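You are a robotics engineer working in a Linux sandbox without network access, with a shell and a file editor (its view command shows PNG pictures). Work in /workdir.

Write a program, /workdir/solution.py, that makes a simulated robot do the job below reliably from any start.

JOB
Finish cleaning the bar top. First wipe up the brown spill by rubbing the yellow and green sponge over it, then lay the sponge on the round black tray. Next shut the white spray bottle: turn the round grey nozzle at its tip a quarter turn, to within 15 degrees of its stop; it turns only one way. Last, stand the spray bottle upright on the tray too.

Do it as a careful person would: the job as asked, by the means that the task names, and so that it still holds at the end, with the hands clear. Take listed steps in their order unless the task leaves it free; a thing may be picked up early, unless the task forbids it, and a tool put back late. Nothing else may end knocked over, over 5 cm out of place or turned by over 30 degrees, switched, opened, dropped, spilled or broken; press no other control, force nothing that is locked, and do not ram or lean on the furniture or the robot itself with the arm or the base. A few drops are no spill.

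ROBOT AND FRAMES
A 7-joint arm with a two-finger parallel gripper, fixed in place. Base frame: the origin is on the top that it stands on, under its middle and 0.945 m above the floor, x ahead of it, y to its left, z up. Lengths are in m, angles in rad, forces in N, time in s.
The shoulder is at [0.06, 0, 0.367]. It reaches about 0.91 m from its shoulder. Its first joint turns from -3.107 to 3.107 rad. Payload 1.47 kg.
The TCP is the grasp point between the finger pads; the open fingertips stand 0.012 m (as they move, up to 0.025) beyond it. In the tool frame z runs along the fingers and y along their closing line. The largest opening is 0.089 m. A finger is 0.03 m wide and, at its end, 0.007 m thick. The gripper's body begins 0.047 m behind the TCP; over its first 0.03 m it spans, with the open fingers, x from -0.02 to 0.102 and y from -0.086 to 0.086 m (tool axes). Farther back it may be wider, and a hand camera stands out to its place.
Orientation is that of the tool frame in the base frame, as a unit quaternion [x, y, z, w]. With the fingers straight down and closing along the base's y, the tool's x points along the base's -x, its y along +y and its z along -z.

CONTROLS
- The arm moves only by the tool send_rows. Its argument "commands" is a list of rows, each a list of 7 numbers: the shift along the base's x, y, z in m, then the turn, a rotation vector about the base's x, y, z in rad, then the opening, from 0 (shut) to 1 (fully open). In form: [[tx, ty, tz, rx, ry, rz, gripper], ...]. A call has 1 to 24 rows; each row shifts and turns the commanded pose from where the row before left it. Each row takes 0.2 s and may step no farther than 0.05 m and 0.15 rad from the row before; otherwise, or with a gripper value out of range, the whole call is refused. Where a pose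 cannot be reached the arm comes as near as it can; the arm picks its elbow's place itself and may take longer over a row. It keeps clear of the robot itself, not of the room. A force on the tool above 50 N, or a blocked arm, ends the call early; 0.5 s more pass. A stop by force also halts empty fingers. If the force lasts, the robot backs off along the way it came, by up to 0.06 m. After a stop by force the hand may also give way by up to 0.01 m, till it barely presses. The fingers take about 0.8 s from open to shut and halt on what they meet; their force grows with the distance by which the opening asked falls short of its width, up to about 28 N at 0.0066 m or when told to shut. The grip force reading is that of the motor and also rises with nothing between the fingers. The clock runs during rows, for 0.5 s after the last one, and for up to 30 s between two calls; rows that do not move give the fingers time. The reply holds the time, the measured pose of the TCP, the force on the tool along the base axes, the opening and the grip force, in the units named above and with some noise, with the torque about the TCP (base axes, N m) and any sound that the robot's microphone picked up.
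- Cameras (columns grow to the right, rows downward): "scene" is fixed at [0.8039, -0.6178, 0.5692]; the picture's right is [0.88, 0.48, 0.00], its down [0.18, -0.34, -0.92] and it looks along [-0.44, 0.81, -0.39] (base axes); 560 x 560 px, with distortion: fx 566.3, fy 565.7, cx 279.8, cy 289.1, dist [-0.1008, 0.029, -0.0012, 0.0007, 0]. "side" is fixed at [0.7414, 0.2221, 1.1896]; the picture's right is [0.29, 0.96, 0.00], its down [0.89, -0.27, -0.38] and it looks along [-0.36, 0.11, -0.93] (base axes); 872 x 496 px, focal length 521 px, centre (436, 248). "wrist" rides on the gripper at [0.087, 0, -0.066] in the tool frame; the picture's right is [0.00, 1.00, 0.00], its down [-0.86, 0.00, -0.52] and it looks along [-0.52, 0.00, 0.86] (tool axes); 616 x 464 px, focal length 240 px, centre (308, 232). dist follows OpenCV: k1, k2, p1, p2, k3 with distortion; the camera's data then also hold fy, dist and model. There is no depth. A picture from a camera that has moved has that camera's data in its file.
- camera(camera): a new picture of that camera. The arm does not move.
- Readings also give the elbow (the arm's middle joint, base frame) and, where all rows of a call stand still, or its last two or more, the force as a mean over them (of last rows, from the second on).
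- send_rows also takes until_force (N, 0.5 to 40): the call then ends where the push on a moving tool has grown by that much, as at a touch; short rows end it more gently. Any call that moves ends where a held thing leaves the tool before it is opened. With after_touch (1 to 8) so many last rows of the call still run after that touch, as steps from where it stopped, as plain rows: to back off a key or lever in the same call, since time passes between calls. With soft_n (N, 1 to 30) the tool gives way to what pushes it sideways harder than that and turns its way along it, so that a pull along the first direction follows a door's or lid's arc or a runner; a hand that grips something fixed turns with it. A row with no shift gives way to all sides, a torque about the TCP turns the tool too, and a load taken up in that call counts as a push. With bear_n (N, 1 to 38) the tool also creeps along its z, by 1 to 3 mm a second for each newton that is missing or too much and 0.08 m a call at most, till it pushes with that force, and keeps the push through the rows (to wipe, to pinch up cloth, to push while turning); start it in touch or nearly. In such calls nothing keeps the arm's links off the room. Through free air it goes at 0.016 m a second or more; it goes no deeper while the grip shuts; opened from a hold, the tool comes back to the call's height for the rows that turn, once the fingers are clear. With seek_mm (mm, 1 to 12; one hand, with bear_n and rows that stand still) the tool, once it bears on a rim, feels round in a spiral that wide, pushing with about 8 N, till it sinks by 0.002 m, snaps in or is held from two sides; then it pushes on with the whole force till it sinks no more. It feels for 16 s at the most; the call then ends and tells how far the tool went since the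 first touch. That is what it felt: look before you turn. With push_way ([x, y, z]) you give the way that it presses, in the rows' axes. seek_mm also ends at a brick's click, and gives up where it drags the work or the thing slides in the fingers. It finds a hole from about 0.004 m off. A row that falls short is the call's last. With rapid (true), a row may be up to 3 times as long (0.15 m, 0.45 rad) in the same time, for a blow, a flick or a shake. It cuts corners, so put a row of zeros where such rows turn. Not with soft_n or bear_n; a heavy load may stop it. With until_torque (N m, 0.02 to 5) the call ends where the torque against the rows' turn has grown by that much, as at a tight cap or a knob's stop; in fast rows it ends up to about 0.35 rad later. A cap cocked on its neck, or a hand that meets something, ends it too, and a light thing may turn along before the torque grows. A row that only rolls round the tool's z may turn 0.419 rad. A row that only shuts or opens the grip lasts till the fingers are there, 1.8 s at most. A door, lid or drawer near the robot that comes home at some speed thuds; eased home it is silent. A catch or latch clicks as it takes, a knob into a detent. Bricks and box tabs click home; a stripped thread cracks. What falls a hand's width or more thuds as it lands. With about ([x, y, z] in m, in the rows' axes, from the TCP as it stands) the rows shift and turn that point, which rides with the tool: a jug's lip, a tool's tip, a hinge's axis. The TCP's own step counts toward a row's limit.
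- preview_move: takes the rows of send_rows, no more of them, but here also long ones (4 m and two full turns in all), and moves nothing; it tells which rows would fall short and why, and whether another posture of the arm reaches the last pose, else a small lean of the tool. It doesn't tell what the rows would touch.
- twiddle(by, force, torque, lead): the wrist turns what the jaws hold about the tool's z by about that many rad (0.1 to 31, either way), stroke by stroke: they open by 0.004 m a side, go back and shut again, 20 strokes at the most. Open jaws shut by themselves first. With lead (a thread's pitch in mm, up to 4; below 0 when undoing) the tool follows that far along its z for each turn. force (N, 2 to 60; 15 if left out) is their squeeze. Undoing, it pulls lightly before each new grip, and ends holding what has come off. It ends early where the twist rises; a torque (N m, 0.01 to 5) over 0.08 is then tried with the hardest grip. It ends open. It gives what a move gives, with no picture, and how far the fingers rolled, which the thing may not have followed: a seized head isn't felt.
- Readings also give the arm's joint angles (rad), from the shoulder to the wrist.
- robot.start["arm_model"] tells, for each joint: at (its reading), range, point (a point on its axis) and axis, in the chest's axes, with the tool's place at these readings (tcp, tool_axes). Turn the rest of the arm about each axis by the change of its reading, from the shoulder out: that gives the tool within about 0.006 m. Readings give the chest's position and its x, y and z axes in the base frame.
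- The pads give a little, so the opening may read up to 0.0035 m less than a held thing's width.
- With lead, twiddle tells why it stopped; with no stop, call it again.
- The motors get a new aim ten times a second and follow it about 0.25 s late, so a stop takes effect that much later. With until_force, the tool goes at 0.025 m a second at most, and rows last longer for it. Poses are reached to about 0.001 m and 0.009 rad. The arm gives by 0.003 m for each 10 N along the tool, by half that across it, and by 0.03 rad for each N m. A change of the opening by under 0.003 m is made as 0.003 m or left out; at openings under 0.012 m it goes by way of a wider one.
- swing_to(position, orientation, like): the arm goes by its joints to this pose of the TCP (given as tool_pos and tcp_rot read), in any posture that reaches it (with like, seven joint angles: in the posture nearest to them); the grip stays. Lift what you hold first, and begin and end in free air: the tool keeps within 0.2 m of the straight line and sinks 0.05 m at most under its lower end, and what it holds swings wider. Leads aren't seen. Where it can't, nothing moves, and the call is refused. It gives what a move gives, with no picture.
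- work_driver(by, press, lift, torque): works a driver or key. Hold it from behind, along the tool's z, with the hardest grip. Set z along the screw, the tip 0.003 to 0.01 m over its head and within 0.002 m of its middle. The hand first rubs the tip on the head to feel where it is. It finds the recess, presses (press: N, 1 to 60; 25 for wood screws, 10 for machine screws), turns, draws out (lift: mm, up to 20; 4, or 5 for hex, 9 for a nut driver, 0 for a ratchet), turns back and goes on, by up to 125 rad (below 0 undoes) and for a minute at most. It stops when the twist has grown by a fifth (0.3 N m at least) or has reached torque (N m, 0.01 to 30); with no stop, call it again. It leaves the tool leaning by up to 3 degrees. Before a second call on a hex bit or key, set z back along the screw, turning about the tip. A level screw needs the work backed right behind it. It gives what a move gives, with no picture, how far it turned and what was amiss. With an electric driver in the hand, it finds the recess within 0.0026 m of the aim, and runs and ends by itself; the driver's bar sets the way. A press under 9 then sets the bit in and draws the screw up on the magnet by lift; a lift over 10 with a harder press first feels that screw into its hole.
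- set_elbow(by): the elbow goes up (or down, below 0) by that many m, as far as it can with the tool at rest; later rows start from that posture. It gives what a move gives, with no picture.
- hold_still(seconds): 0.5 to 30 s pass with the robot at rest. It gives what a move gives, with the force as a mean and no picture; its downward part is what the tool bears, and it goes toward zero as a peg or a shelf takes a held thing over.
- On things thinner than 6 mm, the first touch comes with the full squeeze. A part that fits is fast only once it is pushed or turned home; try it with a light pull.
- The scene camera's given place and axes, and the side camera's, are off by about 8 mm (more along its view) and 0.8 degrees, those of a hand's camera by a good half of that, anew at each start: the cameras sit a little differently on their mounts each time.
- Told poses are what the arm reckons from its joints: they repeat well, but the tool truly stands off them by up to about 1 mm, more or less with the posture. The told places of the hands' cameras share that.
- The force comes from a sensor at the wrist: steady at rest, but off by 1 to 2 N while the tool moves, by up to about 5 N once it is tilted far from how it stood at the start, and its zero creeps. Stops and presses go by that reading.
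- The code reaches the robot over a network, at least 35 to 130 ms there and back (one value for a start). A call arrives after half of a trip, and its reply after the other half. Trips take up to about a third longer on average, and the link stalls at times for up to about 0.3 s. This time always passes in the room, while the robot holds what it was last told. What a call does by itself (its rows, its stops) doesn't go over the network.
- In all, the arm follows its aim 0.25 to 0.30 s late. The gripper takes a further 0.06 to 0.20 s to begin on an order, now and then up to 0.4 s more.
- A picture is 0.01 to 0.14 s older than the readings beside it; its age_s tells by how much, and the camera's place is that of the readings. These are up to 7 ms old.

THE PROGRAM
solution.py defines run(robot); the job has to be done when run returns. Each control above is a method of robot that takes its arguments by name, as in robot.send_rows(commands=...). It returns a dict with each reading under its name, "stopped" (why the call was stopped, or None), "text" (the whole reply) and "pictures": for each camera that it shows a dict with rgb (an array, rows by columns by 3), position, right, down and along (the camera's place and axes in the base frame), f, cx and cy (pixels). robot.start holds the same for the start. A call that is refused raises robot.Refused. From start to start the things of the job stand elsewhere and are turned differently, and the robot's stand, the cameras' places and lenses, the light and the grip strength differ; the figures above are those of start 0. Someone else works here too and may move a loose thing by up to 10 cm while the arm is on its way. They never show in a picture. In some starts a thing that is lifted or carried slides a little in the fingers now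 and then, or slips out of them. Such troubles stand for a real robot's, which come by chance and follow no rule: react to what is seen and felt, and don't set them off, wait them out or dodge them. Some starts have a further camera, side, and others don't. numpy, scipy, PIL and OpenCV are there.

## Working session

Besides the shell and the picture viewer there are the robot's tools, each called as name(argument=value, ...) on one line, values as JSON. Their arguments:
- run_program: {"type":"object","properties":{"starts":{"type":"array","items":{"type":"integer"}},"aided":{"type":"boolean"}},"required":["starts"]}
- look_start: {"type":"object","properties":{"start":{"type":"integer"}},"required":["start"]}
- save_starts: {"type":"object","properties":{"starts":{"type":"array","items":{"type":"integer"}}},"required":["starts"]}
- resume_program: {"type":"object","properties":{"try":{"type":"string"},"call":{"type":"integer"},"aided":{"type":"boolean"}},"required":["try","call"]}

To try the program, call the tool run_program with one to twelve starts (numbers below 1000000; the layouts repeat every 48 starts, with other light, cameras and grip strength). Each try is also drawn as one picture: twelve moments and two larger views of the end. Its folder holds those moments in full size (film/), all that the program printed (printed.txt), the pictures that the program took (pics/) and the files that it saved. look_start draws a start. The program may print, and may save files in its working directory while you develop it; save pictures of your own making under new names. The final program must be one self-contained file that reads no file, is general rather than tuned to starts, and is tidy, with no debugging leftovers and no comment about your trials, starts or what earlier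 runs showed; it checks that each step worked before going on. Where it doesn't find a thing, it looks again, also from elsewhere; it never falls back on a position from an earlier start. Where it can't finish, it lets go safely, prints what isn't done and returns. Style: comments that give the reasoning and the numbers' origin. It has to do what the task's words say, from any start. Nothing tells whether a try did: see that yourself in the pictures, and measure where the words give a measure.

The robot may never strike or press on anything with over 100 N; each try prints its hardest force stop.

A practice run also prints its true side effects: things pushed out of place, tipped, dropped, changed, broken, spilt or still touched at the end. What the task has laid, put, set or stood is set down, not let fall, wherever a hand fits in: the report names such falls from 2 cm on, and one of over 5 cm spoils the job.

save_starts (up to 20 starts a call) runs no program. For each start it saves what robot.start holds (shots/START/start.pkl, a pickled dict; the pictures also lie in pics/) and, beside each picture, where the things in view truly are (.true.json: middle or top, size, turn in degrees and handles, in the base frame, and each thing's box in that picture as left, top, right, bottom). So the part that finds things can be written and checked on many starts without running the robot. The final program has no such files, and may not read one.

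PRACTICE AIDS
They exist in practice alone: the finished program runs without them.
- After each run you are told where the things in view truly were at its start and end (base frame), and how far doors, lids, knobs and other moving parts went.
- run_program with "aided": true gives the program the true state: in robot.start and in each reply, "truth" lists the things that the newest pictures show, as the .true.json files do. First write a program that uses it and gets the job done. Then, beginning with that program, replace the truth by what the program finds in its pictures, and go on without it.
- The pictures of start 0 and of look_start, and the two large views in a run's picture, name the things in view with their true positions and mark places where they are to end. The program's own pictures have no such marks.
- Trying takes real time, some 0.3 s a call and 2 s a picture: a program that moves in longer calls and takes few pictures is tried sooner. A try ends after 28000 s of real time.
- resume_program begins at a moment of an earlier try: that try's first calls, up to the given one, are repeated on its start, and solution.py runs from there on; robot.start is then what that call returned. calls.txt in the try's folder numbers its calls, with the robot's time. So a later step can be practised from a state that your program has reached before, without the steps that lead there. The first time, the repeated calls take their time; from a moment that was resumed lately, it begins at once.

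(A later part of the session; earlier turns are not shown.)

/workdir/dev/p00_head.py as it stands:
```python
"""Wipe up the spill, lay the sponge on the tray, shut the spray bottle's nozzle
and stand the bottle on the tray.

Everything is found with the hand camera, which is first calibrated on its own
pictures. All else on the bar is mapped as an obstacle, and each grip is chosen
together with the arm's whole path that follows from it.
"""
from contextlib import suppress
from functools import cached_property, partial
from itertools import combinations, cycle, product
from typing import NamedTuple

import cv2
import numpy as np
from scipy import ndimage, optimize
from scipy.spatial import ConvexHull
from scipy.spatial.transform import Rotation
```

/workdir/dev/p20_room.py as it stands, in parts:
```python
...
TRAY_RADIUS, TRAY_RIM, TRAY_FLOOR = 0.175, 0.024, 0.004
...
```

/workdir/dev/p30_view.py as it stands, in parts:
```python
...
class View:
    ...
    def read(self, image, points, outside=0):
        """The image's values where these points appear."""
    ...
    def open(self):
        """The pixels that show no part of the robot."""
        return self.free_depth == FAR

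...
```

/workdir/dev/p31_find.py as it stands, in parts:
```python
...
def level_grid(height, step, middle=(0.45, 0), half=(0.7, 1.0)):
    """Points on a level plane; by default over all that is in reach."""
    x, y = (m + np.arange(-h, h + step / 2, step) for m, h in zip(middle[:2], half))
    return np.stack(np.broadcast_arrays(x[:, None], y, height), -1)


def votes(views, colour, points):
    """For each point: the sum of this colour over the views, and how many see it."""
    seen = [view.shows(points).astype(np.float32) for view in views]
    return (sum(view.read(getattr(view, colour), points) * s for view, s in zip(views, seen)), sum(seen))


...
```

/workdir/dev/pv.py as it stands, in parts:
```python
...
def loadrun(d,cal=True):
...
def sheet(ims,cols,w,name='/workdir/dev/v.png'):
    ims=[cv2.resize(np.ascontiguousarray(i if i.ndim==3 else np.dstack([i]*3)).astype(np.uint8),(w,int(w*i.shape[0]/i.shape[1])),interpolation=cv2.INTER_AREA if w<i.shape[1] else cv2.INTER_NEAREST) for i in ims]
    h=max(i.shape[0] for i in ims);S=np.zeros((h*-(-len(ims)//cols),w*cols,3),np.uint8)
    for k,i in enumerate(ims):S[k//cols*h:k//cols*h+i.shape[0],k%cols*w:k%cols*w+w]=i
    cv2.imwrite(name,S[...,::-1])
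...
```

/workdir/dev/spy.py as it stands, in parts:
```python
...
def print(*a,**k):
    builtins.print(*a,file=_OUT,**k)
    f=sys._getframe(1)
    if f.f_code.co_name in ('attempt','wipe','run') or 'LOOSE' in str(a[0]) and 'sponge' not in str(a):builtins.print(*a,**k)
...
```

```bash
cd /workdir/dev; cat p40*.py; sed -n 1,330p p50_job.py
```

```text
# ---------------------------------------------------------------- moving

def between(a, b, share):
    """The pose that far along the straight way from pose a to pose b."""
    spin = Rotation.from_matrix(b[1] @ a[1].T).as_rotvec()
    return a[0] + share * (b[0] - a[0]), Rotation.from_rotvec(share * spin).as_matrix() @ a[1]


def pose_change(a, b):
    return b[0] - a[0], Rotation.from_matrix(b[1] @ a[1].T).as_rotvec()


def shifted(pose, by):
    return pose[0] + by, pose[1]


def backed_off(pose, distance):
    return shifted(pose, -distance * pose[1][:, 2])


class Hand:
    """The robot's controls, in terms of poses, postures and openings."""

    ROW_TIME = 0.2

    def __init__(self, robot, arm, room):
        self.robot, self.arm, self.room = robot, arm, room
        self.reading = robot.start
        self.opening = MAX_GAP
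        self.mount = Mount()

    @property
    def pose(self):
        return (np.array(self.reading["tool_pos"]),
                Rotation.from_quat(self.reading["tcp_rot"]).as_matrix())

    @property
    def posture(self):
        return np.array(self.reading["joint angles"])

    @property
    def gap(self):
        return self.reading["finger_gap"]

    @property
    def squeeze(self):
        return self.reading["gripper_force"]

    def call(self, control, **arguments):
        try:
            self.reading = getattr(self.robot, control)(**arguments)
        except self.robot.Refused as refusal:
            raise Trouble(f"{control} was refused: {refusal}") from refusal
        return self.reading["stopped"]

    def send(self, steps, **options):
        """Run rows of shift and turn; gives the reason if they ended early."""
        rows = [[*map(float, step), self.opening / MAX_GAP] for step in steps]
        for first in range(0, len(rows), 24):
            stopped = self.call("send_rows", commands=rows[first:first + 24], **options)
            if stopped:
                return stopped
        return None

    def follow(self, poses, speed=0.1, spin=0.45, origin=None, **options):
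        """Go straight from pose to pose, at these speeds (m/s, rad/s). With
        `origin` the steps are taken as if the tool began there."""
        steps = []
        for a, b in zip([origin or self.pose] + list(poses), poses):
            shift, twist = pose_change(a, b)
            seconds = max(np.linalg.norm(shift) / speed, np.linalg.norm(twist) / spin)
            count = int(seconds / self.ROW_TIME) + 1
            steps += [np.concatenate([shift, twist]) / count] * count
        return self.send(steps, **options)

    def move(self, poses, **options):
        """Like follow, where nothing should end the move early."""
        stopped = self.follow(poses, **options)
        if stopped:
            raise Trouble(f"a move ended early: {stopped}")

    def grip(self, opening):
        if opening != self.opening or abs(self.gap - opening) > 0.004:
            self.opening = opening
            self.send(np.zeros((2, 6)))

    def load(self):
        """The downward force on the tool, as a mean at rest."""
        return -np.mean([self.rest()["ft_force"][2] for _ in range(2)])

    def rest(self):
        self.call("hold_still", seconds=0.5)
        return self.reading

    def travel(self, goal, stage=None):
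        """Bring the arm into a posture through free air. Short swings keep
        the robot on the planned line; if it strays, the way is planned anew."""
        stage = stage or Stage(self.gap)
        try:
            for _ in range(4):
                if (abs(self.posture - goal).max() < 0.01
                        or all(self.swing(corner) for corner in self.room.route(self.posture, goal, stage))):
                    return
            raise Trouble("the arm does not take the planned posture")
        except Trouble:
            self.room.shunned = np.vstack([self.room.shunned, goal])
            raise

    def swing(self, goal):
        start = self.posture
        weights = np.array([1, 1, 1, 1, 0.7, 0.7, 0.4])   # wrist joints sweep less
        count = int((abs(goal - start) * weights).max() / 0.7) + 1
        for q in np.linspace(start, goal, count + 1)[1:]:
            pos, rot = self.arm.pose(q)
            stopped = self.call("swing_to", position=pos.tolist(), like=q.tolist(),
                                orientation=Rotation.from_matrix(rot).as_quat().tolist())
            if stopped:
                raise Trouble(f"a swing ended early: {stopped}")
            # Joints in line may share a turn differently, so it is the links' places that count.
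            there, here = (self.arm.balls(posture, hand_balls(self.gap))[0] for posture in (q, self.posture))
            if np.linalg.norm(there - here, axis=1)[len(LINK_BALLS[2]):].max() > 0.04:
                return False
        return True

    def picture(self):
        """A view from the hand camera, once the arm has settled."""
        self.rest()
        picture = self.robot.camera(camera="wrist")["pictures"]["wrist"]
        return View(picture, self.mount, self.pose, self.gap,
                    self.arm.balls(self.posture, hand_balls(self.gap)))


# ---------------------------------------------------------------- grips and ways

CAMERA_PLACE = np.array([0.087, 0, -0.066])
# Things are best seen 12 degrees above the picture's middle, clear of the fingers.
SIGHT_LINE = np.array([-0.33, 0, 0.944])
CARRY = TRAY_RIM + 0.018         # loads ride just above the tray's rim
CARRY_POSES = 9
SPONGE_TURNS = np.radians(np.arange(-200, 201, 25))   # by which it may turn on its way
SPONGE_GRIP = 0.039              # squashes the 0.06 m sponge with about 7 N
SPONGE_BALLS = np.array([(x, y, 0.016, 0.018) for x in (-.03, 0, .03) for y in (-.015, .015)])
PRESS_GAP = 0.025                # both fingertips fit on the sponge
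NOZZLE_GAP = 0.042               # 0.009 m to spare on each side
# Where they hold the neck, the fingers' backs are level with the trigger's tip and
# would hook it if opened. So they come and go lower down, by these steps of opening
# and depth, which follow the shoulder as it widens from the 0.031 m neck.
NECK_STEPS = ((0.039, 0.005), (0.046, 0.011), (0.058, 0.014))
NECK_GAP, NECK_DUCK = NECK_STEPS[-1]


def camera_poses(target, distances, elevations, azimuths):
    """Tool poses that aim the camera at a point, and the azimuth of each."""
    poses, sides = [], []
    for distance, elevation, azimuth in product(distances, np.radians(elevations), azimuths):
        out = np.cos(elevation) * heading(azimuth) + np.sin(elevation) * EZ
        level = tool_frame(-out, heading(azimuth + np.pi / 2))
        for roll in np.radians(np.arange(0, 360, 60)):
            rot = level @ turn(EZ, roll) @ tool_frame(SIGHT_LINE, EY).T
            poses.append((target + distance * out - rot @ CAMERA_PLACE, rot))
            sides.append(azimuth)
    return poses, np.array(sides)


def sameness(sides, taken):
    """A cost for looking again from within 70 degrees of a side already taken."""
    return sum(0.04 * np.maximum(0, 1.2 - abs(wrap(sides - side))) for side in taken)


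def holding(thing, grip):
    """The tool's pose, for a grip given in the thing's own frame."""
    return thing.to_base(grip[0]), turn(EZ, thing.yaw) @ grip[1]


def carry_places(start, goal, bow=0.0):
    """A level way from above one place to above another, bowed to one side."""
    way = (goal.place - start.place) * LEVEL
    aside = bow * np.cross(EZ, way) / (np.linalg.norm(way) + 0.01)
    return [Thing(start.place * LEVEL + CARRY * EZ + share * way + np.sin(np.pi * share) * aside,
                  start.yaw + share * (goal.yaw - start.yaw))
            for share in np.linspace(0, 1, CARRY_POSES)]


def lowest_corner(rot, gap):
    """From the TCP to the middle between the fingertips' lowest corners."""
    side = -np.sign(np.round(rot[2, 0], 6)) * FINGER_WIDTH / 2
    return rot @ np.array([side, 0, fingertip(gap)])


def sponge_grips():
    """Grips across the sponge's width, leaning up to 30 degrees along it, with their
    costs. The tips stay 0.009 m above its underside: it squashes 0.005 m in wiping."""
    for lean, flip in product(np.radians([0, 15, -15, 30, -30]), (1, -1)):
        rot = tool_frame(np.sin(lean) * EX - np.cos(lean) * EZ, flip * EY)
        pads = -(fingertip(SPONGE_GRIP) - 0.011) * rot[:, 2]
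        height = 0.009 - lowest_corner(rot, SPONGE_GRIP)[2]
        yield (pads * LEVEL + height * EZ, rot), 0.012 * abs(lean)


def wipe_track(spill, yaw):
    """Zigzag of sponge places over the spill's points. It moves broadside on,
    in lanes a third of its length apart, and its middle reaches the spill's ends."""
    frame = Thing(spill.mean(0), yaw)
    own = frame.to_own(spill)
    low, high = own.min(0), own.max(0)
    middle = (low + high) / 2
    half = max((high[0] - low[0]) / 2 - 0.024, 0.004)
    stroke = max((high[1] - low[1]) / 2, 0.025)
    lanes = np.linspace(-half, half, int(np.ceil(2 * half / 0.032)) + 1)
    return [Thing(frame.to_base(middle + [lane, end * (-1) ** k * stroke, 0]), yaw)
            for k, lane in enumerate(lanes) for end in (-1, 1)]


def nozzle_grip(slant, roll, flip):
    """Pads on the nozzle's sides, in the bottle's frame. Slant 0 comes from the
    front, 90 degrees square to the axis; the whole is rolled about the axis. The
    fingers' leading corner stays 0.003 m short of the head."""
    along = np.cos(slant) * EX - np.sin(slant) * EZ
    across = np.sin(slant) * EX + np.cos(slant) * EZ
    past_axis = 0.009 * np.cos(2 * slant) if slant else FINGER_WIDTH / 2
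    corner = np.array([NOZZLE_ROOT - 0.003, 0, past_axis])
    tcp = corner - FINGER_WIDTH / 2 * across - fingertip(2 * NOZZLE_RADIUS) * along
    return NOZZLE_Z * EZ + turn(EX, roll) @ tcp, turn(EX, roll) @ tool_frame(along, flip * EY)


def neck_grips():
    """Nearly level grips on the neck, with their costs. Should the bottle slide, it
    stays between the fingers up to its head. The more they dip, the more askew it
    hangs; and beyond 75 degrees from the tail, one of them comes near the trigger."""
    for side, dip in product(np.radians(np.arange(-120, 121, 15)), np.radians([0, 6, 12, 20])):
        along = -np.cos(dip) * heading(side) - np.sin(dip) * EZ
        rot = tool_frame(along, heading(side + np.pi / 2))
        by_trigger = max(0, abs(side) - np.radians(75))
        if by_trigger * dip < 0.2:
            yield (NECK_Z * EZ - 0.011 * along, rot), 0.15 * dip ** 2 + 0.025 * by_trigger ** 2


# ---------------------------------------------------------------- the job

class Job:
    """Each step begins with a free hand, or with the sponge in it, and raises
    Trouble where its own checks fail."""

    TRIES = 5

    def __init__(self, robot):
        self.arm = Arm(robot.start)
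        self.room = Room(self.arm)
        self.hand = Hand(robot, self.arm, self.room)
        self.offsets = cycle((0, 0.25, -0.25, 0.12, -0.12))   # no two sweeps alike
        self.views = []          # the pictures that the map is made from
        self.spill = None        # points all over it, as first seen
        self.wet = None          # those still to be wiped
        self.holds, self.grip = "", None     # what is held, and how, in its own frame
        self.unloaded = 0.0      # what the hand reads without the bottle
        self.nozzle = 90         # degrees that it has still to turn
        self.least_match = 0.5   # of a picture that shows the bottle in its place
        self.alarm = None        # the pose and match when one last did not

    def attempt(self, step):
        """Run a step. After trouble: let go, look at things anew, and try again."""
        for again in range(self.TRIES):
            try:
                if again and self.room.clutter is not None:
                    self.map_room()
                step()
                return True
            except Trouble as trouble:
                print(f"{step.__name__}: {trouble}")
                with suppress(Trouble):
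                    self.let_go()
        return False

    def plan(self, paths, stages, costs=0.0, from_here=False):
        now = self.hand.posture
        return self.room.plan(paths, stages, now, np.array(costs), now if from_here else None)

    # ------------------------------------------------------------ looking

    def look_from(self, poses, costs):
        """Take a picture from the best of these poses; gives it and the index."""
        plan = self.plan([[pose] for pose in poses], [Stage(self.hand.gap)], costs)
        if plan is None:
            raise Trouble("no place to look from")
        self.hand.travel(plan.posture)
        return self.hand.picture(), plan.index

    def overview(self, place, count=2):
        """Pictures of a place's surroundings from high up, from different sides."""
        azimuths = (np.arange(8) + self.room.random.random()) * np.pi / 4
        poses, sides = camera_poses(place * LEVEL + 0.12 * EZ, (0.4, 0.5), (50, 70), azimuths)
        views, taken = [], []
        for _ in range(count):
            view, index = self.look_from(poses, sameness(sides, taken))
            views.append(view)
            taken.append(sides[index])
        return views

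    def sweep(self):
        """Pictures of all that lies within reach, from about 0.65 m up: out along
        an inner arc and back along an outer one. The hand is rolled and leant
        differently for each, which the camera's calibration needs."""
        hand, offset = self.hand, next(self.offsets)
        if self.room.clutter is None and hand.pose[0][2] < 0.52:
            hand.move([shifted(hand.pose, (0.52 - hand.pose[0][2]) * EZ)], speed=0.15)
        way = 1 if hand.posture[0] > 0 else -1
        inner = [(way * (turned + offset), -0.55, 0, 1.9, -0.3 * roll, 1.7, roll) for turned, roll
                 in zip((1.0, 0.5, 0, -0.5, -1.0), way * np.array([-1.5, 0, 1.5, 0, -1.5]))]
        outer = [(way * (turned + offset), 0.35, 0, 1.05, -0.25 * roll, 1.5, roll) for turned, roll
                 in zip((-0.95, -0.5, 0, 0.5, 0.95), way * np.array([0, -1.0, 0, 1.0, 0]))]
        views = []
        for posture in inner + outer:
            hand.travel(np.array(posture, float))
            views.append(hand.picture())
        return views

    def survey(self):
        """Calibrate the camera, find the four things and map the rest."""
        room = self.room
        self.hand.grip(MAX_GAP)
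        self.views.clear()
        self.views = views = self.sweep()
        if not self.hand.mount.calibrate(views):
            raise Trouble("the camera could not be calibrated")
        room.tray = find_tray(views) or room.tray
        room.bottle = find_bottle(views) or room.bottle
        room.sponge = find_sponge(views, room.tray) or room.sponge
        if self.spill is None:
            self.spill = self.wet = find_spill(views)
        things = dict(tray=room.tray, bottle=room.bottle, sponge=room.sponge, spill=self.spill)
        missing = [name for name, thing in things.items() if thing is None]
        if missing:
            raise Trouble("not found: " + ", ".join(missing))
        self.map_room()

    def map_room(self):
        """Look round the two things that are to be gripped, and map the clutter."""
        room = self.room
        by_bottle = self.overview(room.bottle.place)
        room.bottle = find_bottle(by_bottle, room.bottle) or room.bottle
        by_sponge = self.overview(room.sponge.place)
        room.sponge = find_sponge(by_sponge, room.tray) or room.sponge
        self.views = self.views[:14] + by_bottle + by_sponge      # the first survey's all stay
        room.clutter = map_clutter(self.views, room, self.spill)

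    def relocate(self, find, last, name):
        """Look for a thing round its last place, then everywhere."""
        for look in (lambda: self.overview(last.place), lambda: self.overview(last.place, 3), self.sweep):
            thing = find(look())
            if thing is not None:
                return thing
        raise Trouble(f"the {name} is not to be seen")

    def see_sponge(self, views=None):
        """Update the sponge, by default from where the hand is; tells whether
        that shows it lying as thought, as nearly as a grip needs."""
        room, before = self.room, self.room.sponge
        find = partial(find_sponge, tray=room.tray)
        seen = find(views or [self.hand.picture()])
        if seen is None:
            room.sponge = self.relocate(find, before, "sponge")
            return False
        turned = wrap(seen.yaw - before.yaw, np.pi)
        room.sponge = seen._replace(yaw=before.yaw + turned)
        return (level_distance(seen.place, before.place) < 0.012 and abs(turned) < 0.2
                and sponge_size(seen.rest)[2] == sponge_size(before.rest)[2])

    def see_tray(self):
        """Update the tray, and the sponge on it, from above; gives the pictures."""
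        room = self.room
        views = self.overview(room.tray.place)
        room.tray = find_tray(views, room.tray) or self.relocate(find_tray, room.tray, "tray")
        self.see_sponge(views)
        return views

    def on_tray(self, thing):
        """Whether the sponge or the bottle, 0.11 m long at most, is within the rim."""
        return (level_distance(thing.place, self.room.tray.place) < TRAY_RADIUS - 0.065
                and thing.rest in ("flat", "flipped"))

    # ------------------------------------------------------------ holding and letting go

    def held_thing(self):
        """Where the held thing is now, going by the grip."""
        pos, rot = self.hand.pose
        own = rot @ self.grip[1].T
        return Thing(pos - own @ self.grip[0], np.arctan2(own[1, 0], own[0, 0]))

    def resting(self, thing):
        """The thing as it would rest on the bar or the tray below it."""
        inside = level_distance(thing.place, self.room.tray.place) < TRAY_RADIUS
        return thing._replace(place=thing.place * LEVEL + inside * TRAY_FLOOR * EZ)

    def lower(self, touch):
        """Lower the held thing till what is under it bears on it with this force.
        It may have slid in the fingers, so the whole way is felt for."""
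        hand, here = self.hand, self.held_thing()
        lowest = shifted(hand.pose, self.resting(here).place - here.place - 0.005 * EZ)
        hanging = hand.load()
        for _ in range(3):
            # The reading is noisy in motion, so a stop is confirmed at rest.
            stopped = hand.follow([lowest], speed=0.012, until_force=touch)
            if not stopped or hanging - hand.load() > 0.4 * touch:
                return

    def let_go(self):
        """Set down what is held, if anything, and draw the hand back from it."""
        hand, room = self.hand, self.room
        if not self.holds:
            return
        out = (self.held_thing().place - room.tray.place) * LEVEL
        off_rim = np.linalg.norm(out) - TRAY_RADIUS
        held = self.has_sponge() if self.holds == "sponge" else hand.gap > 0.01
        if held and abs(off_rim) < 0.07:
            hand.follow([shifted(hand.pose, (np.copysign(0.07, off_rim) - off_rim) * unit(out))],
                        until_force=5)
        if held:
            # The bottle weighs 8 N: most of that, so that it stands flat.
            self.lower(2.5 if self.holds == "sponge" else 5.5)
        thing, holds, self.holds = self.resting(self.held_thing()), self.holds, ""
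        if holds == "sponge":
            room.sponge = thing
            hand.grip(SPONGE[1] + 0.018)
            hand.move([shifted(hand.pose, 0.07 * EZ)])
        else:
            room.bottle = thing
            self.leave_neck(holding(thing, self.grip))

    def leave_neck(self, pose):
        """Open by steps while sinking between trigger and shoulder, then withdraw.
        Barely open, the fingers still steady the bottle as it rocks upright."""
        hand = self.hand
        for gap, duck in NECK_STEPS:
            hand.grip(gap)
            hand.follow([shifted(pose, -duck * EZ)], speed=0.03)
        for duck in (NECK_DUCK, NECK_DUCK + 0.004):
            low = shifted(pose, -duck * EZ)
            hand.follow([low, backed_off(low, 0.03)], speed=0.025)
            if hand.load() - self.unloaded < 1.5:
                break
            hand.follow([low], speed=0.025)       # it has caught: try a little lower
        hand.move([backed_off(low, 0.07)], speed=0.05)

    # ------------------------------------------------------------ the sponge

    def sponge_places(self):
        """Places for the sponge on the tray, with their costs: on the half
        that is away from the bottle, which leaves that a free way in."""
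        tray = self.room.tray.place
        away = np.arctan2(*(tray - self.room.bottle.place)[1::-1])
        return [(tray + 0.075 * heading(away + side) + TRAY_FLOOR * EZ, 0.004 * abs(side))
                for side in np.radians([0, 45, -45, 90, -90])]

    def errand(self, yaw):
        """The outermost places that the sponge has to reach next, turned this way."""
        if not len(self.wet):
            return [Thing(self.room.tray.place + TRAY_FLOOR * EZ, yaw)]
        track = wipe_track(self.wet, yaw)
        return track[:2] + track[-2:]

    def plan_pickup(self, sponge):
        """The best grip on a sponge lying there for its errand, and its plan; or None twice."""
```

```bash
cd /workdir/dev; sed -n 331,730p p50_job.py
```

```text
        paths, costs, grips = [], [], []
        for turned in SPONGE_TURNS:
            errand = self.errand(sponge.yaw + turned)
            places = [sponge] + carry_places(sponge, errand[0]) + errand
            for grip, cost in sponge_grips():
                path = [holding(place, grip) for place in places]
                paths.append([shifted(path[0], 0.065 * EZ)] + path)
                costs.append(cost + 0.003 * abs(turned))
                grips.append(grip)
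        stages = [Stage(MAX_GAP, touch="bar")] * 2 + [Stage(SPONGE_GRIP, touch="bar")] * (len(places) - 1)
        plan = self.plan(paths, stages, costs)
        return plan and grips[plan.index], plan

    def take_sponge(self):
        """Get the sponge into the fingers, first drawing it out to where they fit."""
        room = self.room
        for _ in range(15):
            if room.sponge.rest in ("side", "end"):
                self.topple_sponge()
                continue
            grip, plan = self.plan_pickup(room.sponge)
            clearance = plan.clearance if plan else 0
            if clearance < 0.03 and self.drag_sponge(self.roomier_place(clearance)):
                continue
            if plan is None:
                raise Trouble("the sponge is out of reach")
            if self.pick_up(grip, plan.posture):
                return
        raise Trouble("the sponge could not be picked up")

    def pick_up(self, grip, posture):
        hand = self.hand
        hand.grip(MAX_GAP)
        hand.travel(posture)
        if not self.see_sponge():
            return False
        pose = holding(self.room.sponge, grip)
        hand.move([shifted(pose, 0.04 * EZ)])
        if not hand.follow([pose], speed=0.025, until_force=6):
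            hand.grip(SPONGE_GRIP)
            if self.has_sponge():
                self.holds, self.grip = "sponge", grip
                hand.follow([shifted(pose, CARRY * EZ)], speed=0.06)
                if self.has_sponge():
                    return True
            self.holds = ""
            hand.grip(MAX_GAP)
        hand.move([shifted(pose, 0.065 * EZ)])
        self.see_sponge()
        return False

    def has_sponge(self):
        """Empty fingers at this opening read no force."""
        return self.hand.squeeze > 2.5 and self.hand.gap > SPONGE_GRIP - 0.004

    def check_sponge(self):
        if not self.has_sponge():
            raise Trouble("the sponge slipped out")

    def roomier_place(self, clearance):
        """The nearest place on the way to the spill (or to the tray's middle, if it is
        in there) where the sponge can be gripped with room to spare; else the best."""
        sponge, tray, best = self.room.sponge, self.room.tray.place, None
        aim = tray if level_distance(sponge.place, tray) < TRAY_RADIUS else self.spill.mean(0)
        way = unit((aim - sponge.place) * LEVEL)
        for distance in np.arange(0.03, level_distance(aim, sponge.place), 0.025):
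            there = sponge._replace(place=sponge.place + distance * way)
            dry = box_distance(there.to_own(self.wet), -SPONGE / 2, SPONGE / 2).min(initial=1)
            if clearance > 0.045 or dry < (0.003 if clearance else -0.01):
                break
            _, plan = self.plan_pickup(there)
            if plan and plan.clearance > clearance + 0.004:
                best, clearance = there.place, plan.clearance
        return best

    def drag_sponge(self, goal):
        """Draw the sponge towards a place under two fingertips: the hand reaches
        farther that way, and fits into tighter corners. False if it cannot."""
        if goal is None:
            return False
        place = self.room.sponge.place
        way, distance = unit(goal - place), np.linalg.norm(goal - place)
        # Pressed behind its middle it slides; pressed ahead of it, it slowly rolls
        # over, so that is done only for want of reach, and for a short way.
        return any(self.press_and_draw(place + ahead * way + SPONGE[2] * EZ, way * min(most, distance + 0.006))
                   for ahead, most in ((-0.008, 1), (-0.008, 0.06), (-0.001, 0.04), (0.007, 0.025), (0.014, 0.018)))

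    def topple_sponge(self):
        """Roll a sponge that stands on a narrow side back onto a broad one."""
        sponge = self.room.sponge
        height, across = sponge_size(sponge.rest)[2], heading(sponge.yaw + np.pi / 2)
        inward = np.sign(across @ (self.room.tray.place - sponge.place)) * across
        if not any(self.press_and_draw(sponge.place + 0.008 * way + height * EZ, height * way)
                   for way in (inward, -inward)):
            raise Trouble("the sponge stands on its side, out of reach")

    def press_and_draw(self, point, stroke):
        """Press on the sponge at this point and draw along; False if out of reach."""
        hand, room, paths, costs = self.hand, self.room, [], []
        outward = np.arctan2(*(point - self.arm.shoulder)[1::-1])
        for side, lean, flip in product(np.radians([0, 15, -15, 35, -35, 90, -90, 135, -135, 180]),
                                        np.radians([12, 25, 35, 43, 50, 58]), (1, -1)):
            rot = tool_frame(np.sin(lean) * heading(outward + side) - np.cos(lean) * EZ,
                             flip * heading(outward + side + np.pi / 2))
            pose = (point - 0.005 * EZ - lowest_corner(rot, PRESS_GAP), rot)
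            drawn = [shifted(pose, share * stroke) for share in np.linspace(0, 1, 6)]
            paths.append([shifted(drawn[0], 0.05 * EZ)] + drawn + [shifted(drawn[-1], 0.05 * EZ)])
            costs.append(0.01 * lean + 0.01 * (rot[2, 0] < 0))    # the camera sees more from above
        plan = self.plan(paths, [Stage(PRESS_GAP, touch="bar")] * 8, costs)
        if plan is None:
            return False
        hand.grip(PRESS_GAP)
        hand.travel(plan.posture)
        before = room.sponge
        if self.see_sponge():
            pressed = shifted(paths[plan.index][1], room.sponge.place - before.place)
            hand.move([shifted(pressed, 0.017 * EZ)])
            hand.follow([shifted(pressed, -0.004 * EZ)], speed=0.02, until_force=3)
            hand.follow([shifted(hand.pose, stroke)], speed=0.05, bear_n=4, push_way=[0, 0, -1])
            hand.move([shifted(hand.pose, 0.05 * EZ)])
            room.sponge = room.sponge._replace(place=room.sponge.place + stroke)
            self.see_sponge()
        return True

    def sponge_stage(self, touch=""):
        centres = (SPONGE_BALLS[:, :3] - self.grip[0]) @ self.grip[1]
        return Stage(SPONGE_GRIP, np.column_stack([centres, SPONGE_BALLS[:, 3]]), touch)

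    def carry_sponge(self, errands, costs):
        """Carry the sponge low over the bar to above the start of the best
        of these errands (lists of places); gives that start."""
        hand, here, last = self.hand, self.held_thing(), CARRY_POSES - 1
        paths = [[holding(place, self.grip) for place in carry_places(here, errand[0]) + errand]
                 for errand in errands]
        stages = [self.sponge_stage("bar")] * len(paths[0])
        plan = self.plan(paths, stages, costs, from_here=True)
        if plan and plan.clearance > TIGHT:
            hand.move(paths[plan.index][:CARRY_POSES])
        else:
            # The arm needs another posture or a way round.
            plan = self.plan([path[last:] for path in paths], stages[last:], costs)
            if plan is None:
                raise Trouble("no way to carry the sponge")
            hand.travel(plan.posture, self.sponge_stage())
        self.check_sponge()
        return errands[plan.index][0]

    def wipe(self):
        """Rub over the spill, there and back, till no brown is left."""
        hand = self.hand
        if not self.holds:
            self.take_sponge()
        for _ in range(3):
            yaw = self.held_thing().yaw
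            start = self.carry_sponge([self.errand(yaw + turned) for turned in SPONGE_TURNS],
                                      0.003 * abs(SPONGE_TURNS))
            track = [holding(place, self.grip) for place in wipe_track(self.wet, start.yaw)]
            hand.move([shifted(track[0], 0.02 * EZ)])
            hand.follow([shifted(track[0], -0.004 * EZ)], speed=0.02, until_force=3)
            self.check_sponge()
            # 6 N keeps the whole underside on the bar and the fingertips off it.
            hand.follow(track[1:] + track[-2::-1], speed=0.06, origin=track[0],
                        bear_n=6, push_way=[0, 0, -1])
            self.check_sponge()
            hand.move([shifted(hand.pose, CARRY * EZ)], speed=0.06)
            left, share_seen = spill_remains(self.look_past_sponge(), self.spill)
            if len(left):
                self.wet = left
            elif share_seen > 0.85:
                break
        else:
            print("After three rubbings the bar could not be seen to be quite clean.")
        self.wet = np.zeros((0, 3))

    def look_past_sponge(self):
        """Pictures of the spill's place with the sponge held low, from two places,
        since a lamp's glare can hide brown from one."""
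        hand, middle, views = self.hand, self.spill.mean(0), []
        rot = hand.pose[1]
        sight = rot @ np.array([-0.18, 0, 0.984])    # 21 degrees above the picture's middle
        options = list(product((0.2, 0.25), (0.06, 0.03, 0)))
        for side in (-1, 1, 0):
            poses = [(middle + sight * height / sight[2] + side * aside * rot[:, 1] - rot @ CAMERA_PLACE, rot)
                     for height, aside in options]
            paths = [[between(hand.pose, pose, share) for share in (1 / 3, 2 / 3, 1)] for pose in poses]
            plan = len(views) < 2 and self.plan(paths, [self.sponge_stage()] * 3,
                                                [0.2 * (h - a) for h, a in options], from_here=True)
            if plan:
                hand.move([poses[plan.index]])
                self.check_sponge()
                views.append(hand.picture())
        return views or [hand.picture()]

    def lay_sponge(self):
        hand, room = self.hand, self.room
        if not self.holds:
            self.take_sponge()
        for _ in range(3):
            yaw = self.held_thing().yaw
            options = list(product(self.sponge_places(), np.radians([0, 40, -40, 80, -80])))
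            goal = self.carry_sponge([[Thing(place, yaw + turned)] for (place, _), turned in options],
                                     [cost + 0.003 * abs(turned) for (_, cost), turned in options])
            room.tray = find_tray([hand.picture()], room.tray) or room.tray
            if level_distance(goal.place, room.tray.place) < TRAY_FLAT - 0.055:
                break
        self.check_sponge()
        self.let_go()
        self.see_sponge()
        if not self.on_tray(room.sponge):
            raise Trouble("the sponge does not lie on the tray")

    # ------------------------------------------------------------ the bottle

    def study_bottle(self, taken):
        """Fix the bottle's pose from two close views, best a little ahead of its
        sides, where nozzle and trigger show; gives them. `taken` gathers their sides."""
        room, views = self.room, []
        self.hand.grip(NOZZLE_GAP)
        for _ in range(7):
            bottle = room.bottle
            poses, sides = camera_poses(bottle.to_base([-0.025, 0, 0.24]), (0.19, 0.23), (30, 50),
                                        bottle.yaw + np.radians(np.arange(40, 321, 20)))
            off_best = abs(abs(wrap(sides - bottle.yaw)) - np.radians(105))
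            view, index = self.look_from(poses, 0.006 * off_best + sameness(sides, taken))
            taken.append(sides[index])
            views.append(view)
            found = find_bottle(views, bottle)
            if found is None or min(bottle_match([v], as_seen(v, found)) for v in views) < 0.5:
                # It has been moved meanwhile, or one of the views is poor.
                found = find_bottle([view], bottle)
                views = [view] if found else []
            room.bottle = found or self.relocate(partial(find_bottle, guess=bottle), bottle, "bottle")
            if len(views) == 2:
                break
        else:
            raise Trouble("the bottle's pose is unclear")
        if self.alarm and level_distance(*(b.to_base([NOZZLE_TIP, 0, 0]) for b in (self.alarm[0], found))) < 0.003:
            # It had not moved: from there, its edges merely show less well.
            self.least_match = self.alarm[1] - 0.05
        self.alarm = None
        return views

    def bottle_in_place(self):
        """Whether a picture from here shows the bottle where it is thought to be."""
        view, bottle = self.hand.picture(), self.room.bottle
        match = bottle_match([view], as_seen(view, bottle))
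        if match < self.least_match:
            self.alarm = bottle, match
            self.room.bottle = find_bottle([view], bottle) or bottle
        return match >= self.least_match

    def read_nozzle(self):
        """Look at the bottle, and at the nozzle's labels once it has been turned.
        They read true to 5 degrees; the fingers' own roll is the better measure,
        unless two pairs of views show that the nozzle has not followed it."""
        taken = []
        views = self.study_bottle(taken)
        if self.nozzle == 90:
            return
        scores = 0.4 * np.exp(-((np.arange(91) - self.nozzle) / 10) ** 2)
        scores += nozzle_scores(views, self.room.bottle)
        if abs(scores.argmax() - self.nozzle) > 8:
            scores += nozzle_scores(self.study_bottle(taken), self.room.bottle)
        if abs(scores.argmax() - self.nozzle) > 8:
            self.nozzle = scores.argmax()

    def shut_nozzle(self):
        """Turn the nozzle till its OFF label is on top."""
        for _ in range(8):
            self.read_nozzle()
            if self.nozzle < 6:
                return
            # Where the arm cannot swing through it all, it takes a second grip.
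            if not any(self.turn_nozzle(np.radians(self.nozzle) / strokes) for strokes in (1, 2, 3)):
                raise Trouble("the nozzle is out of reach")
        raise Trouble("the nozzle does not follow the fingers")

    def turn_nozzle(self, angle):
        """One stroke, anticlockwise as seen from the front, which is the way from
        the OFF label to the top. False if the arm cannot make it."""
        hand, bottle, paths, costs = self.hand, self.room.bottle, [], []
        # The closing line never goes past upright, to keep off the trigger.
        firsts = np.linspace(angle - np.pi / 2, np.pi / 2, int((np.pi - angle) / 0.25) + 1)
        for slant, first, flip in product(np.radians([90, 68, 45, 22, 0]), firsts, (1, -1)):
            arc = [holding(bottle, nozzle_grip(slant, roll, flip)) for roll in np.linspace(first, first - angle, 9)]
            paths.append([backed_off(arc[0], 0.05)] + arc + [backed_off(arc[-1], 0.05)])
            costs.append(0.008 * abs(np.sin(2 * slant)) + 0.004 * abs(first - angle / 2) + 0.003 * (flip < 0))
        plan = self.plan(paths, [Stage(NOZZLE_GAP, touch="bottle")] * 11, costs)
        if plan is None:
            return False
        ready, *arc, _ = paths[plan.index]
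        hand.grip(NOZZLE_GAP)
        hand.travel(plan.posture)
        hand.move([ready])
        if not self.bottle_in_place():
            return True
        if not hand.follow([arc[0]], speed=0.04) and self.bottle_in_place():
            hand.follow([arc[0]])
            hand.grip(0)
            if abs(hand.gap - 2 * NOZZLE_RADIUS) < 0.004:
                # At the stop the twist would begin to tip the bottle.
                hand.follow(arc[1:], spin=0.3, origin=arc[0], until_torque=0.3)
                self.nozzle -= np.degrees(np.linalg.norm(pose_change(arc[0], hand.pose)[1]))
            hand.grip(NOZZLE_GAP)
        hand.move([backed_off(hand.pose, 0.05)], speed=0.05)
        return True

    def bottle_ways(self):
        """Ways for the bottle to places on the tray's level part, opposite the sponge,
        with their costs. A way is bowed where the straight one passes too near a thing."""
        room, tray = self.room, self.room.tray.place + TRAY_FLOOR * EZ
        away = np.arctan2(*(tray - room.sponge.place)[1::-1])

        def tightness(way):
            """By how much each place falls short of 0.025 m of clearance."""
            centres = np.array([place.to_base(BOTTLE_BALLS[:, :3]) for place in way])
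            free = np.min([room.clutter_distance(centres), room.sponge_distance(centres),
                           box_distance(centres, *PLATE)], 0)
            return np.maximum(0, 0.025 - (free - BOTTLE_BALLS[:, 3]).min(1))

        for (radius, side), turned in product(((0.06, 0), (0.08, 0.7), (0.08, -0.7), (0.09, 0)),
                                              np.radians([0, 40, -40, 80, -80, 120, -120])):
            goal = Thing(tray + radius * heading(away + side), room.bottle.yaw + turned)
            ways = [carry_places(room.bottle, goal, bow) + [goal] for bow in (0, 0.06, -0.06, 0.12, -0.12)]
            way = min(ways, key=lambda way: round(tightness(way)[1:].max(), 2))
            first, *later = tightness(way)
            if max(later) < max(0.02, first):
                yield way, (max(later) + 0.003 * abs(turned) + 0.03 * radius
                            + 0.03 * level_distance(goal.place, room.bottle.place))

    def stand_bottle(self):
        """Carry the bottle by its neck, level and low, and set it on the tray."""
        hand, room = self.hand, self.room
        self.see_tray()
        if not self.on_tray(room.sponge):
            self.lay_sponge()
        self.study_bottle([])
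        paths, costs, grips = [], [], []
        for (way, way_cost), (grip, grip_cost) in product(self.bottle_ways(), neck_grips()):
            *carry, last = [holding(place, grip) for place in way]
            first, last = (shifted(pose, -NECK_DUCK * EZ) for pose in (holding(room.bottle, grip), last))
            paths.append([backed_off(first, 0.07), first, *carry, last, backed_off(last, 0.07)])
            costs.append(way_cost + grip_cost)
            grips.append(grip)
        stages = ([Stage(NECK_GAP, touch="bottle")] * 2 + [Stage(NECK_WIDTH, carrying_bottle=True)] * CARRY_POSES
                  + [Stage(NECK_GAP, carrying_bottle=True)] * 2)
        plan = paths and self.plan(paths, stages, costs)
        if not plan:
            raise Trouble("no way to carry the bottle to the tray")
        ready, low, *carry = paths[plan.index][:-2]
        hand.grip(NECK_GAP)
        hand.travel(plan.posture)
        hand.move([ready])
        if not self.bottle_in_place():
            raise Trouble("the bottle has been moved")
        self.unloaded = hand.load()
        if not hand.follow([low], speed=0.04):
            for gap, duck in NECK_STEPS[-2::-1]:
                hand.follow([shifted(low, (NECK_DUCK - duck) * EZ)], speed=0.03)
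                hand.grip(gap)
            hand.grip(0)         # the pads ride up the shoulder as they take the weight
        if not -0.004 < hand.gap - NECK_WIDTH < 0.009:
            hand.grip(NECK_GAP)
            hand.move([low, ready], speed=0.04)
            raise Trouble("the fingers missed the bottle's neck")
        self.holds, self.grip = "bottle", grips[plan.index]
        for way in (carry[:1], carry[1:]):
            hand.move(way, speed=0.06, spin=0.3)
            if hand.load() - self.unloaded < 4:
                raise Trouble("the bottle's weight is not on the hand")
        self.let_go()

    def inspect(self):
        """With the hand well away, see that both things are on the tray; else put that right."""
        room = self.room
        for _ in range(3):
            find = partial(find_bottle, guess=room.bottle)
            room.bottle = self.resting(find(self.see_tray()) or self.relocate(find, room.bottle, "upright bottle"))
            if not self.on_tray(room.sponge):
                self.lay_sponge()
            elif not self.on_tray(room.bottle):
                self.stand_bottle()
            else:
                return
        raise Trouble("the things do not stay on the tray")


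def run(robot):
    job = Job(robot)
    steps = [(job.survey, "finding the things"), (job.wipe, "wiping up the spill"),
             (job.lay_sponge, "laying the sponge on the tray"), (job.shut_nozzle, "shutting the nozzle"),
             (job.stand_bottle, "standing the bottle on the tray"),
             (job.inspect, "making sure that sponge and bottle are on the tray")]
    for k, (step, _) in enumerate(steps):
        if not job.attempt(step):
            print("Not done:", "; ".join(name for _, name in steps[k:]))
            return
    print("The spill is wiped up, the nozzle is shut, and sponge and bottle are on the tray.")
```

```bash
cd /workdir/dev; cat > c37.py <<'E'
exec(open('pv.py').read())
A,M,V=loadrun('017_start216')
print(len(V),M.bar_colour,M.error,{k:v['centre'] for k,v in V[0].T.items()} if V[0].T else None)
views=V[:10]
step=.004
grid=level_grid(TRAY_RIM,step)
black,seen=votes(views,'black',grid)
ims=[v.rgb for v in views[:5]]+[255*v.black*v.open for v in views[:5]]+[v.rgb for v in views[5:]]+[255*v.black*v.open for v in views[5:]]
sheet(ims,5,360)
E
OMP_NUM_THREADS=1 python c37.py; head -30 ../runs/017_start216/spy.txt | cut -c1-200; ls ../runs/017_start216
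```

```text
50 [210. 194. 178.] [-0.0013  0.004   0.0043  0.0074 -0.0049  0.0065] None
LIMITS [(-1, -1), (-1, -1), (-1, -1)]
1 sweep<survey<attempt send_rows t 1.0 [0.3962, 0.0586, 0.52] F [-0.1, 0.5, -0.6] M [-0.07, -0.01, 0.0] gap 0.0889 0.0   
2 sweep<survey<attempt swing_to t 2.4 [0.2709, 0.1953, 0.5693] F [-0.1, 0.2, -0.2] M [-0.02, -0.02, 0.01] gap 0.0889 0.1 dq 0.004  
3 sweep<survey<attempt swing_to t 3.6 [0.1293, 0.3136, 0.5808] F [0.5, 0.4, 0.1] M [-0.05, 0.05, 0.05] gap 0.0889 0.1 dq 0.001  
5 sweep<survey<attempt PIC 0 rss 103 peak 102
6 sweep<survey<attempt swing_to t 7.2 [0.3295, 0.1467, 0.556] F [0.5, 0.1, -0.2] M [-0.02, 0.06, -0.01] gap 0.0889 0.0 dq 0.002  
8 sweep<survey<attempt PIC 1 rss 105 peak 105
9 sweep<survey<attempt swing_to t 10.6 [0.3519, -0.0294, 0.5565] F [0.3, 0.0, -0.3] M [0.01, 0.06, -0.02] gap 0.0889 0.0 dq 0.002  
10 sweep<survey<attempt swing_to t 11.7 [0.3613, -0.1113, 0.5811] F [0.5, -0.8, -0.4] M [0.08, 0.09, -0.05] gap 0.0889 0.0 dq 0.004  
12 sweep<survey<attempt PIC 2 rss 107 peak 106
13 sweep<survey<attempt swing_to t 14.0 [0.3681, -0.1114, 0.5707] F [0.0, -0.3, -0.6] M [-0.01, 0.03, -0.03] gap 0.0889 0.0 dq 0.002  
14 sweep<survey<attempt swing_to t 16.1 [0.329, -0.1476, 0.5561] F [0.5, 0.0, -0.1] M [0.0, 0.07, -0.01] gap 0.0889 0.1 dq 0.001  
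16 sweep<survey<attempt PIC 3 rss 109 peak 108
17 sweep<survey<attempt swing_to t 19.2 [0.4004, -0.1494, 0.5928] F [-0.1, -0.5, 0.3] M [0.02, -0.01, 0.01] gap 0.0889 0.1 dq 0.005  
18 sweep<survey<attempt swing_to t 20.5 [0.3157, -0.1938, 0.5816] F [0.5, -0.4, 0.6] M [0.0, 0.11, 0.02] gap 0.0889 0.1 dq 0.004  
20 sweep<survey<attempt PIC 4 rss 109 peak 109
21 sweep<survey<attempt swing_to t 23.2 [0.3626, -0.3487, 0.5826] F [-0.1, 0.0, 0.3] M [-0.02, 0.01, -0.02] gap 0.0889 0.1 dq 0.001  
22 sweep<survey<attempt swing_to t 24.9 [0.4136, -0.4941, 0.5374] F [0.1, 0.5, -0.4] M [-0.08, 0.01, -0.01] gap 0.0889 0.2 dq 0.004  
24 sweep<survey<attempt PIC 5 rss 111 peak 111
25 sweep<survey<attempt swing_to t 27.9 [0.6203, -0.2379, 0.5455] F [0.0, -0.7, 0.2] M [0.06, 0.01, 0.02] gap 0.0889 0.1 dq 0.002  
27 sweep<survey<attempt PIC 6 rss 113 peak 112
28 sweep<survey<attempt swing_to t 31.1 [0.6667, 0.0002, 0.5375] F [0.1, -0.7, 0.2] M [0.09, 0.01, 0.02] gap 0.0889 0.0 dq 0.003  
30 sweep<survey<attempt PIC 7 rss 113 peak 113
31 sweep<survey<attempt swing_to t 34.1 [0.6201, 0.2388, 0.5454] F [0.3, -0.2, 0.2] M [0.04, 0.07, 0.0] gap 0.0889 0.1 dq 0.005  
33 sweep<survey<attempt PIC 8 rss 115 peak 115
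34 sweep<survey<attempt swing_to t 37.3 [0.413, 0.4939, 0.5372] F [0.2, 0.2, 0.2] M [-0.05, 0.02, 0.0] gap 0.0889 0.1 dq 0.002  
36 sweep<survey<attempt PIC 9 rss 117 peak 117
    find_tray None
    find_bottle (array([0.214, 0.275, 0.   ]), 300.6, 'flat')
    find_sponge (array([0.62 , 0.603, 0.   ]), 129.8, 'flat')
calls.txt
film
film.png
log.pkl
mount.npy
pics
printed.txt
solution.py
spy.txt
```

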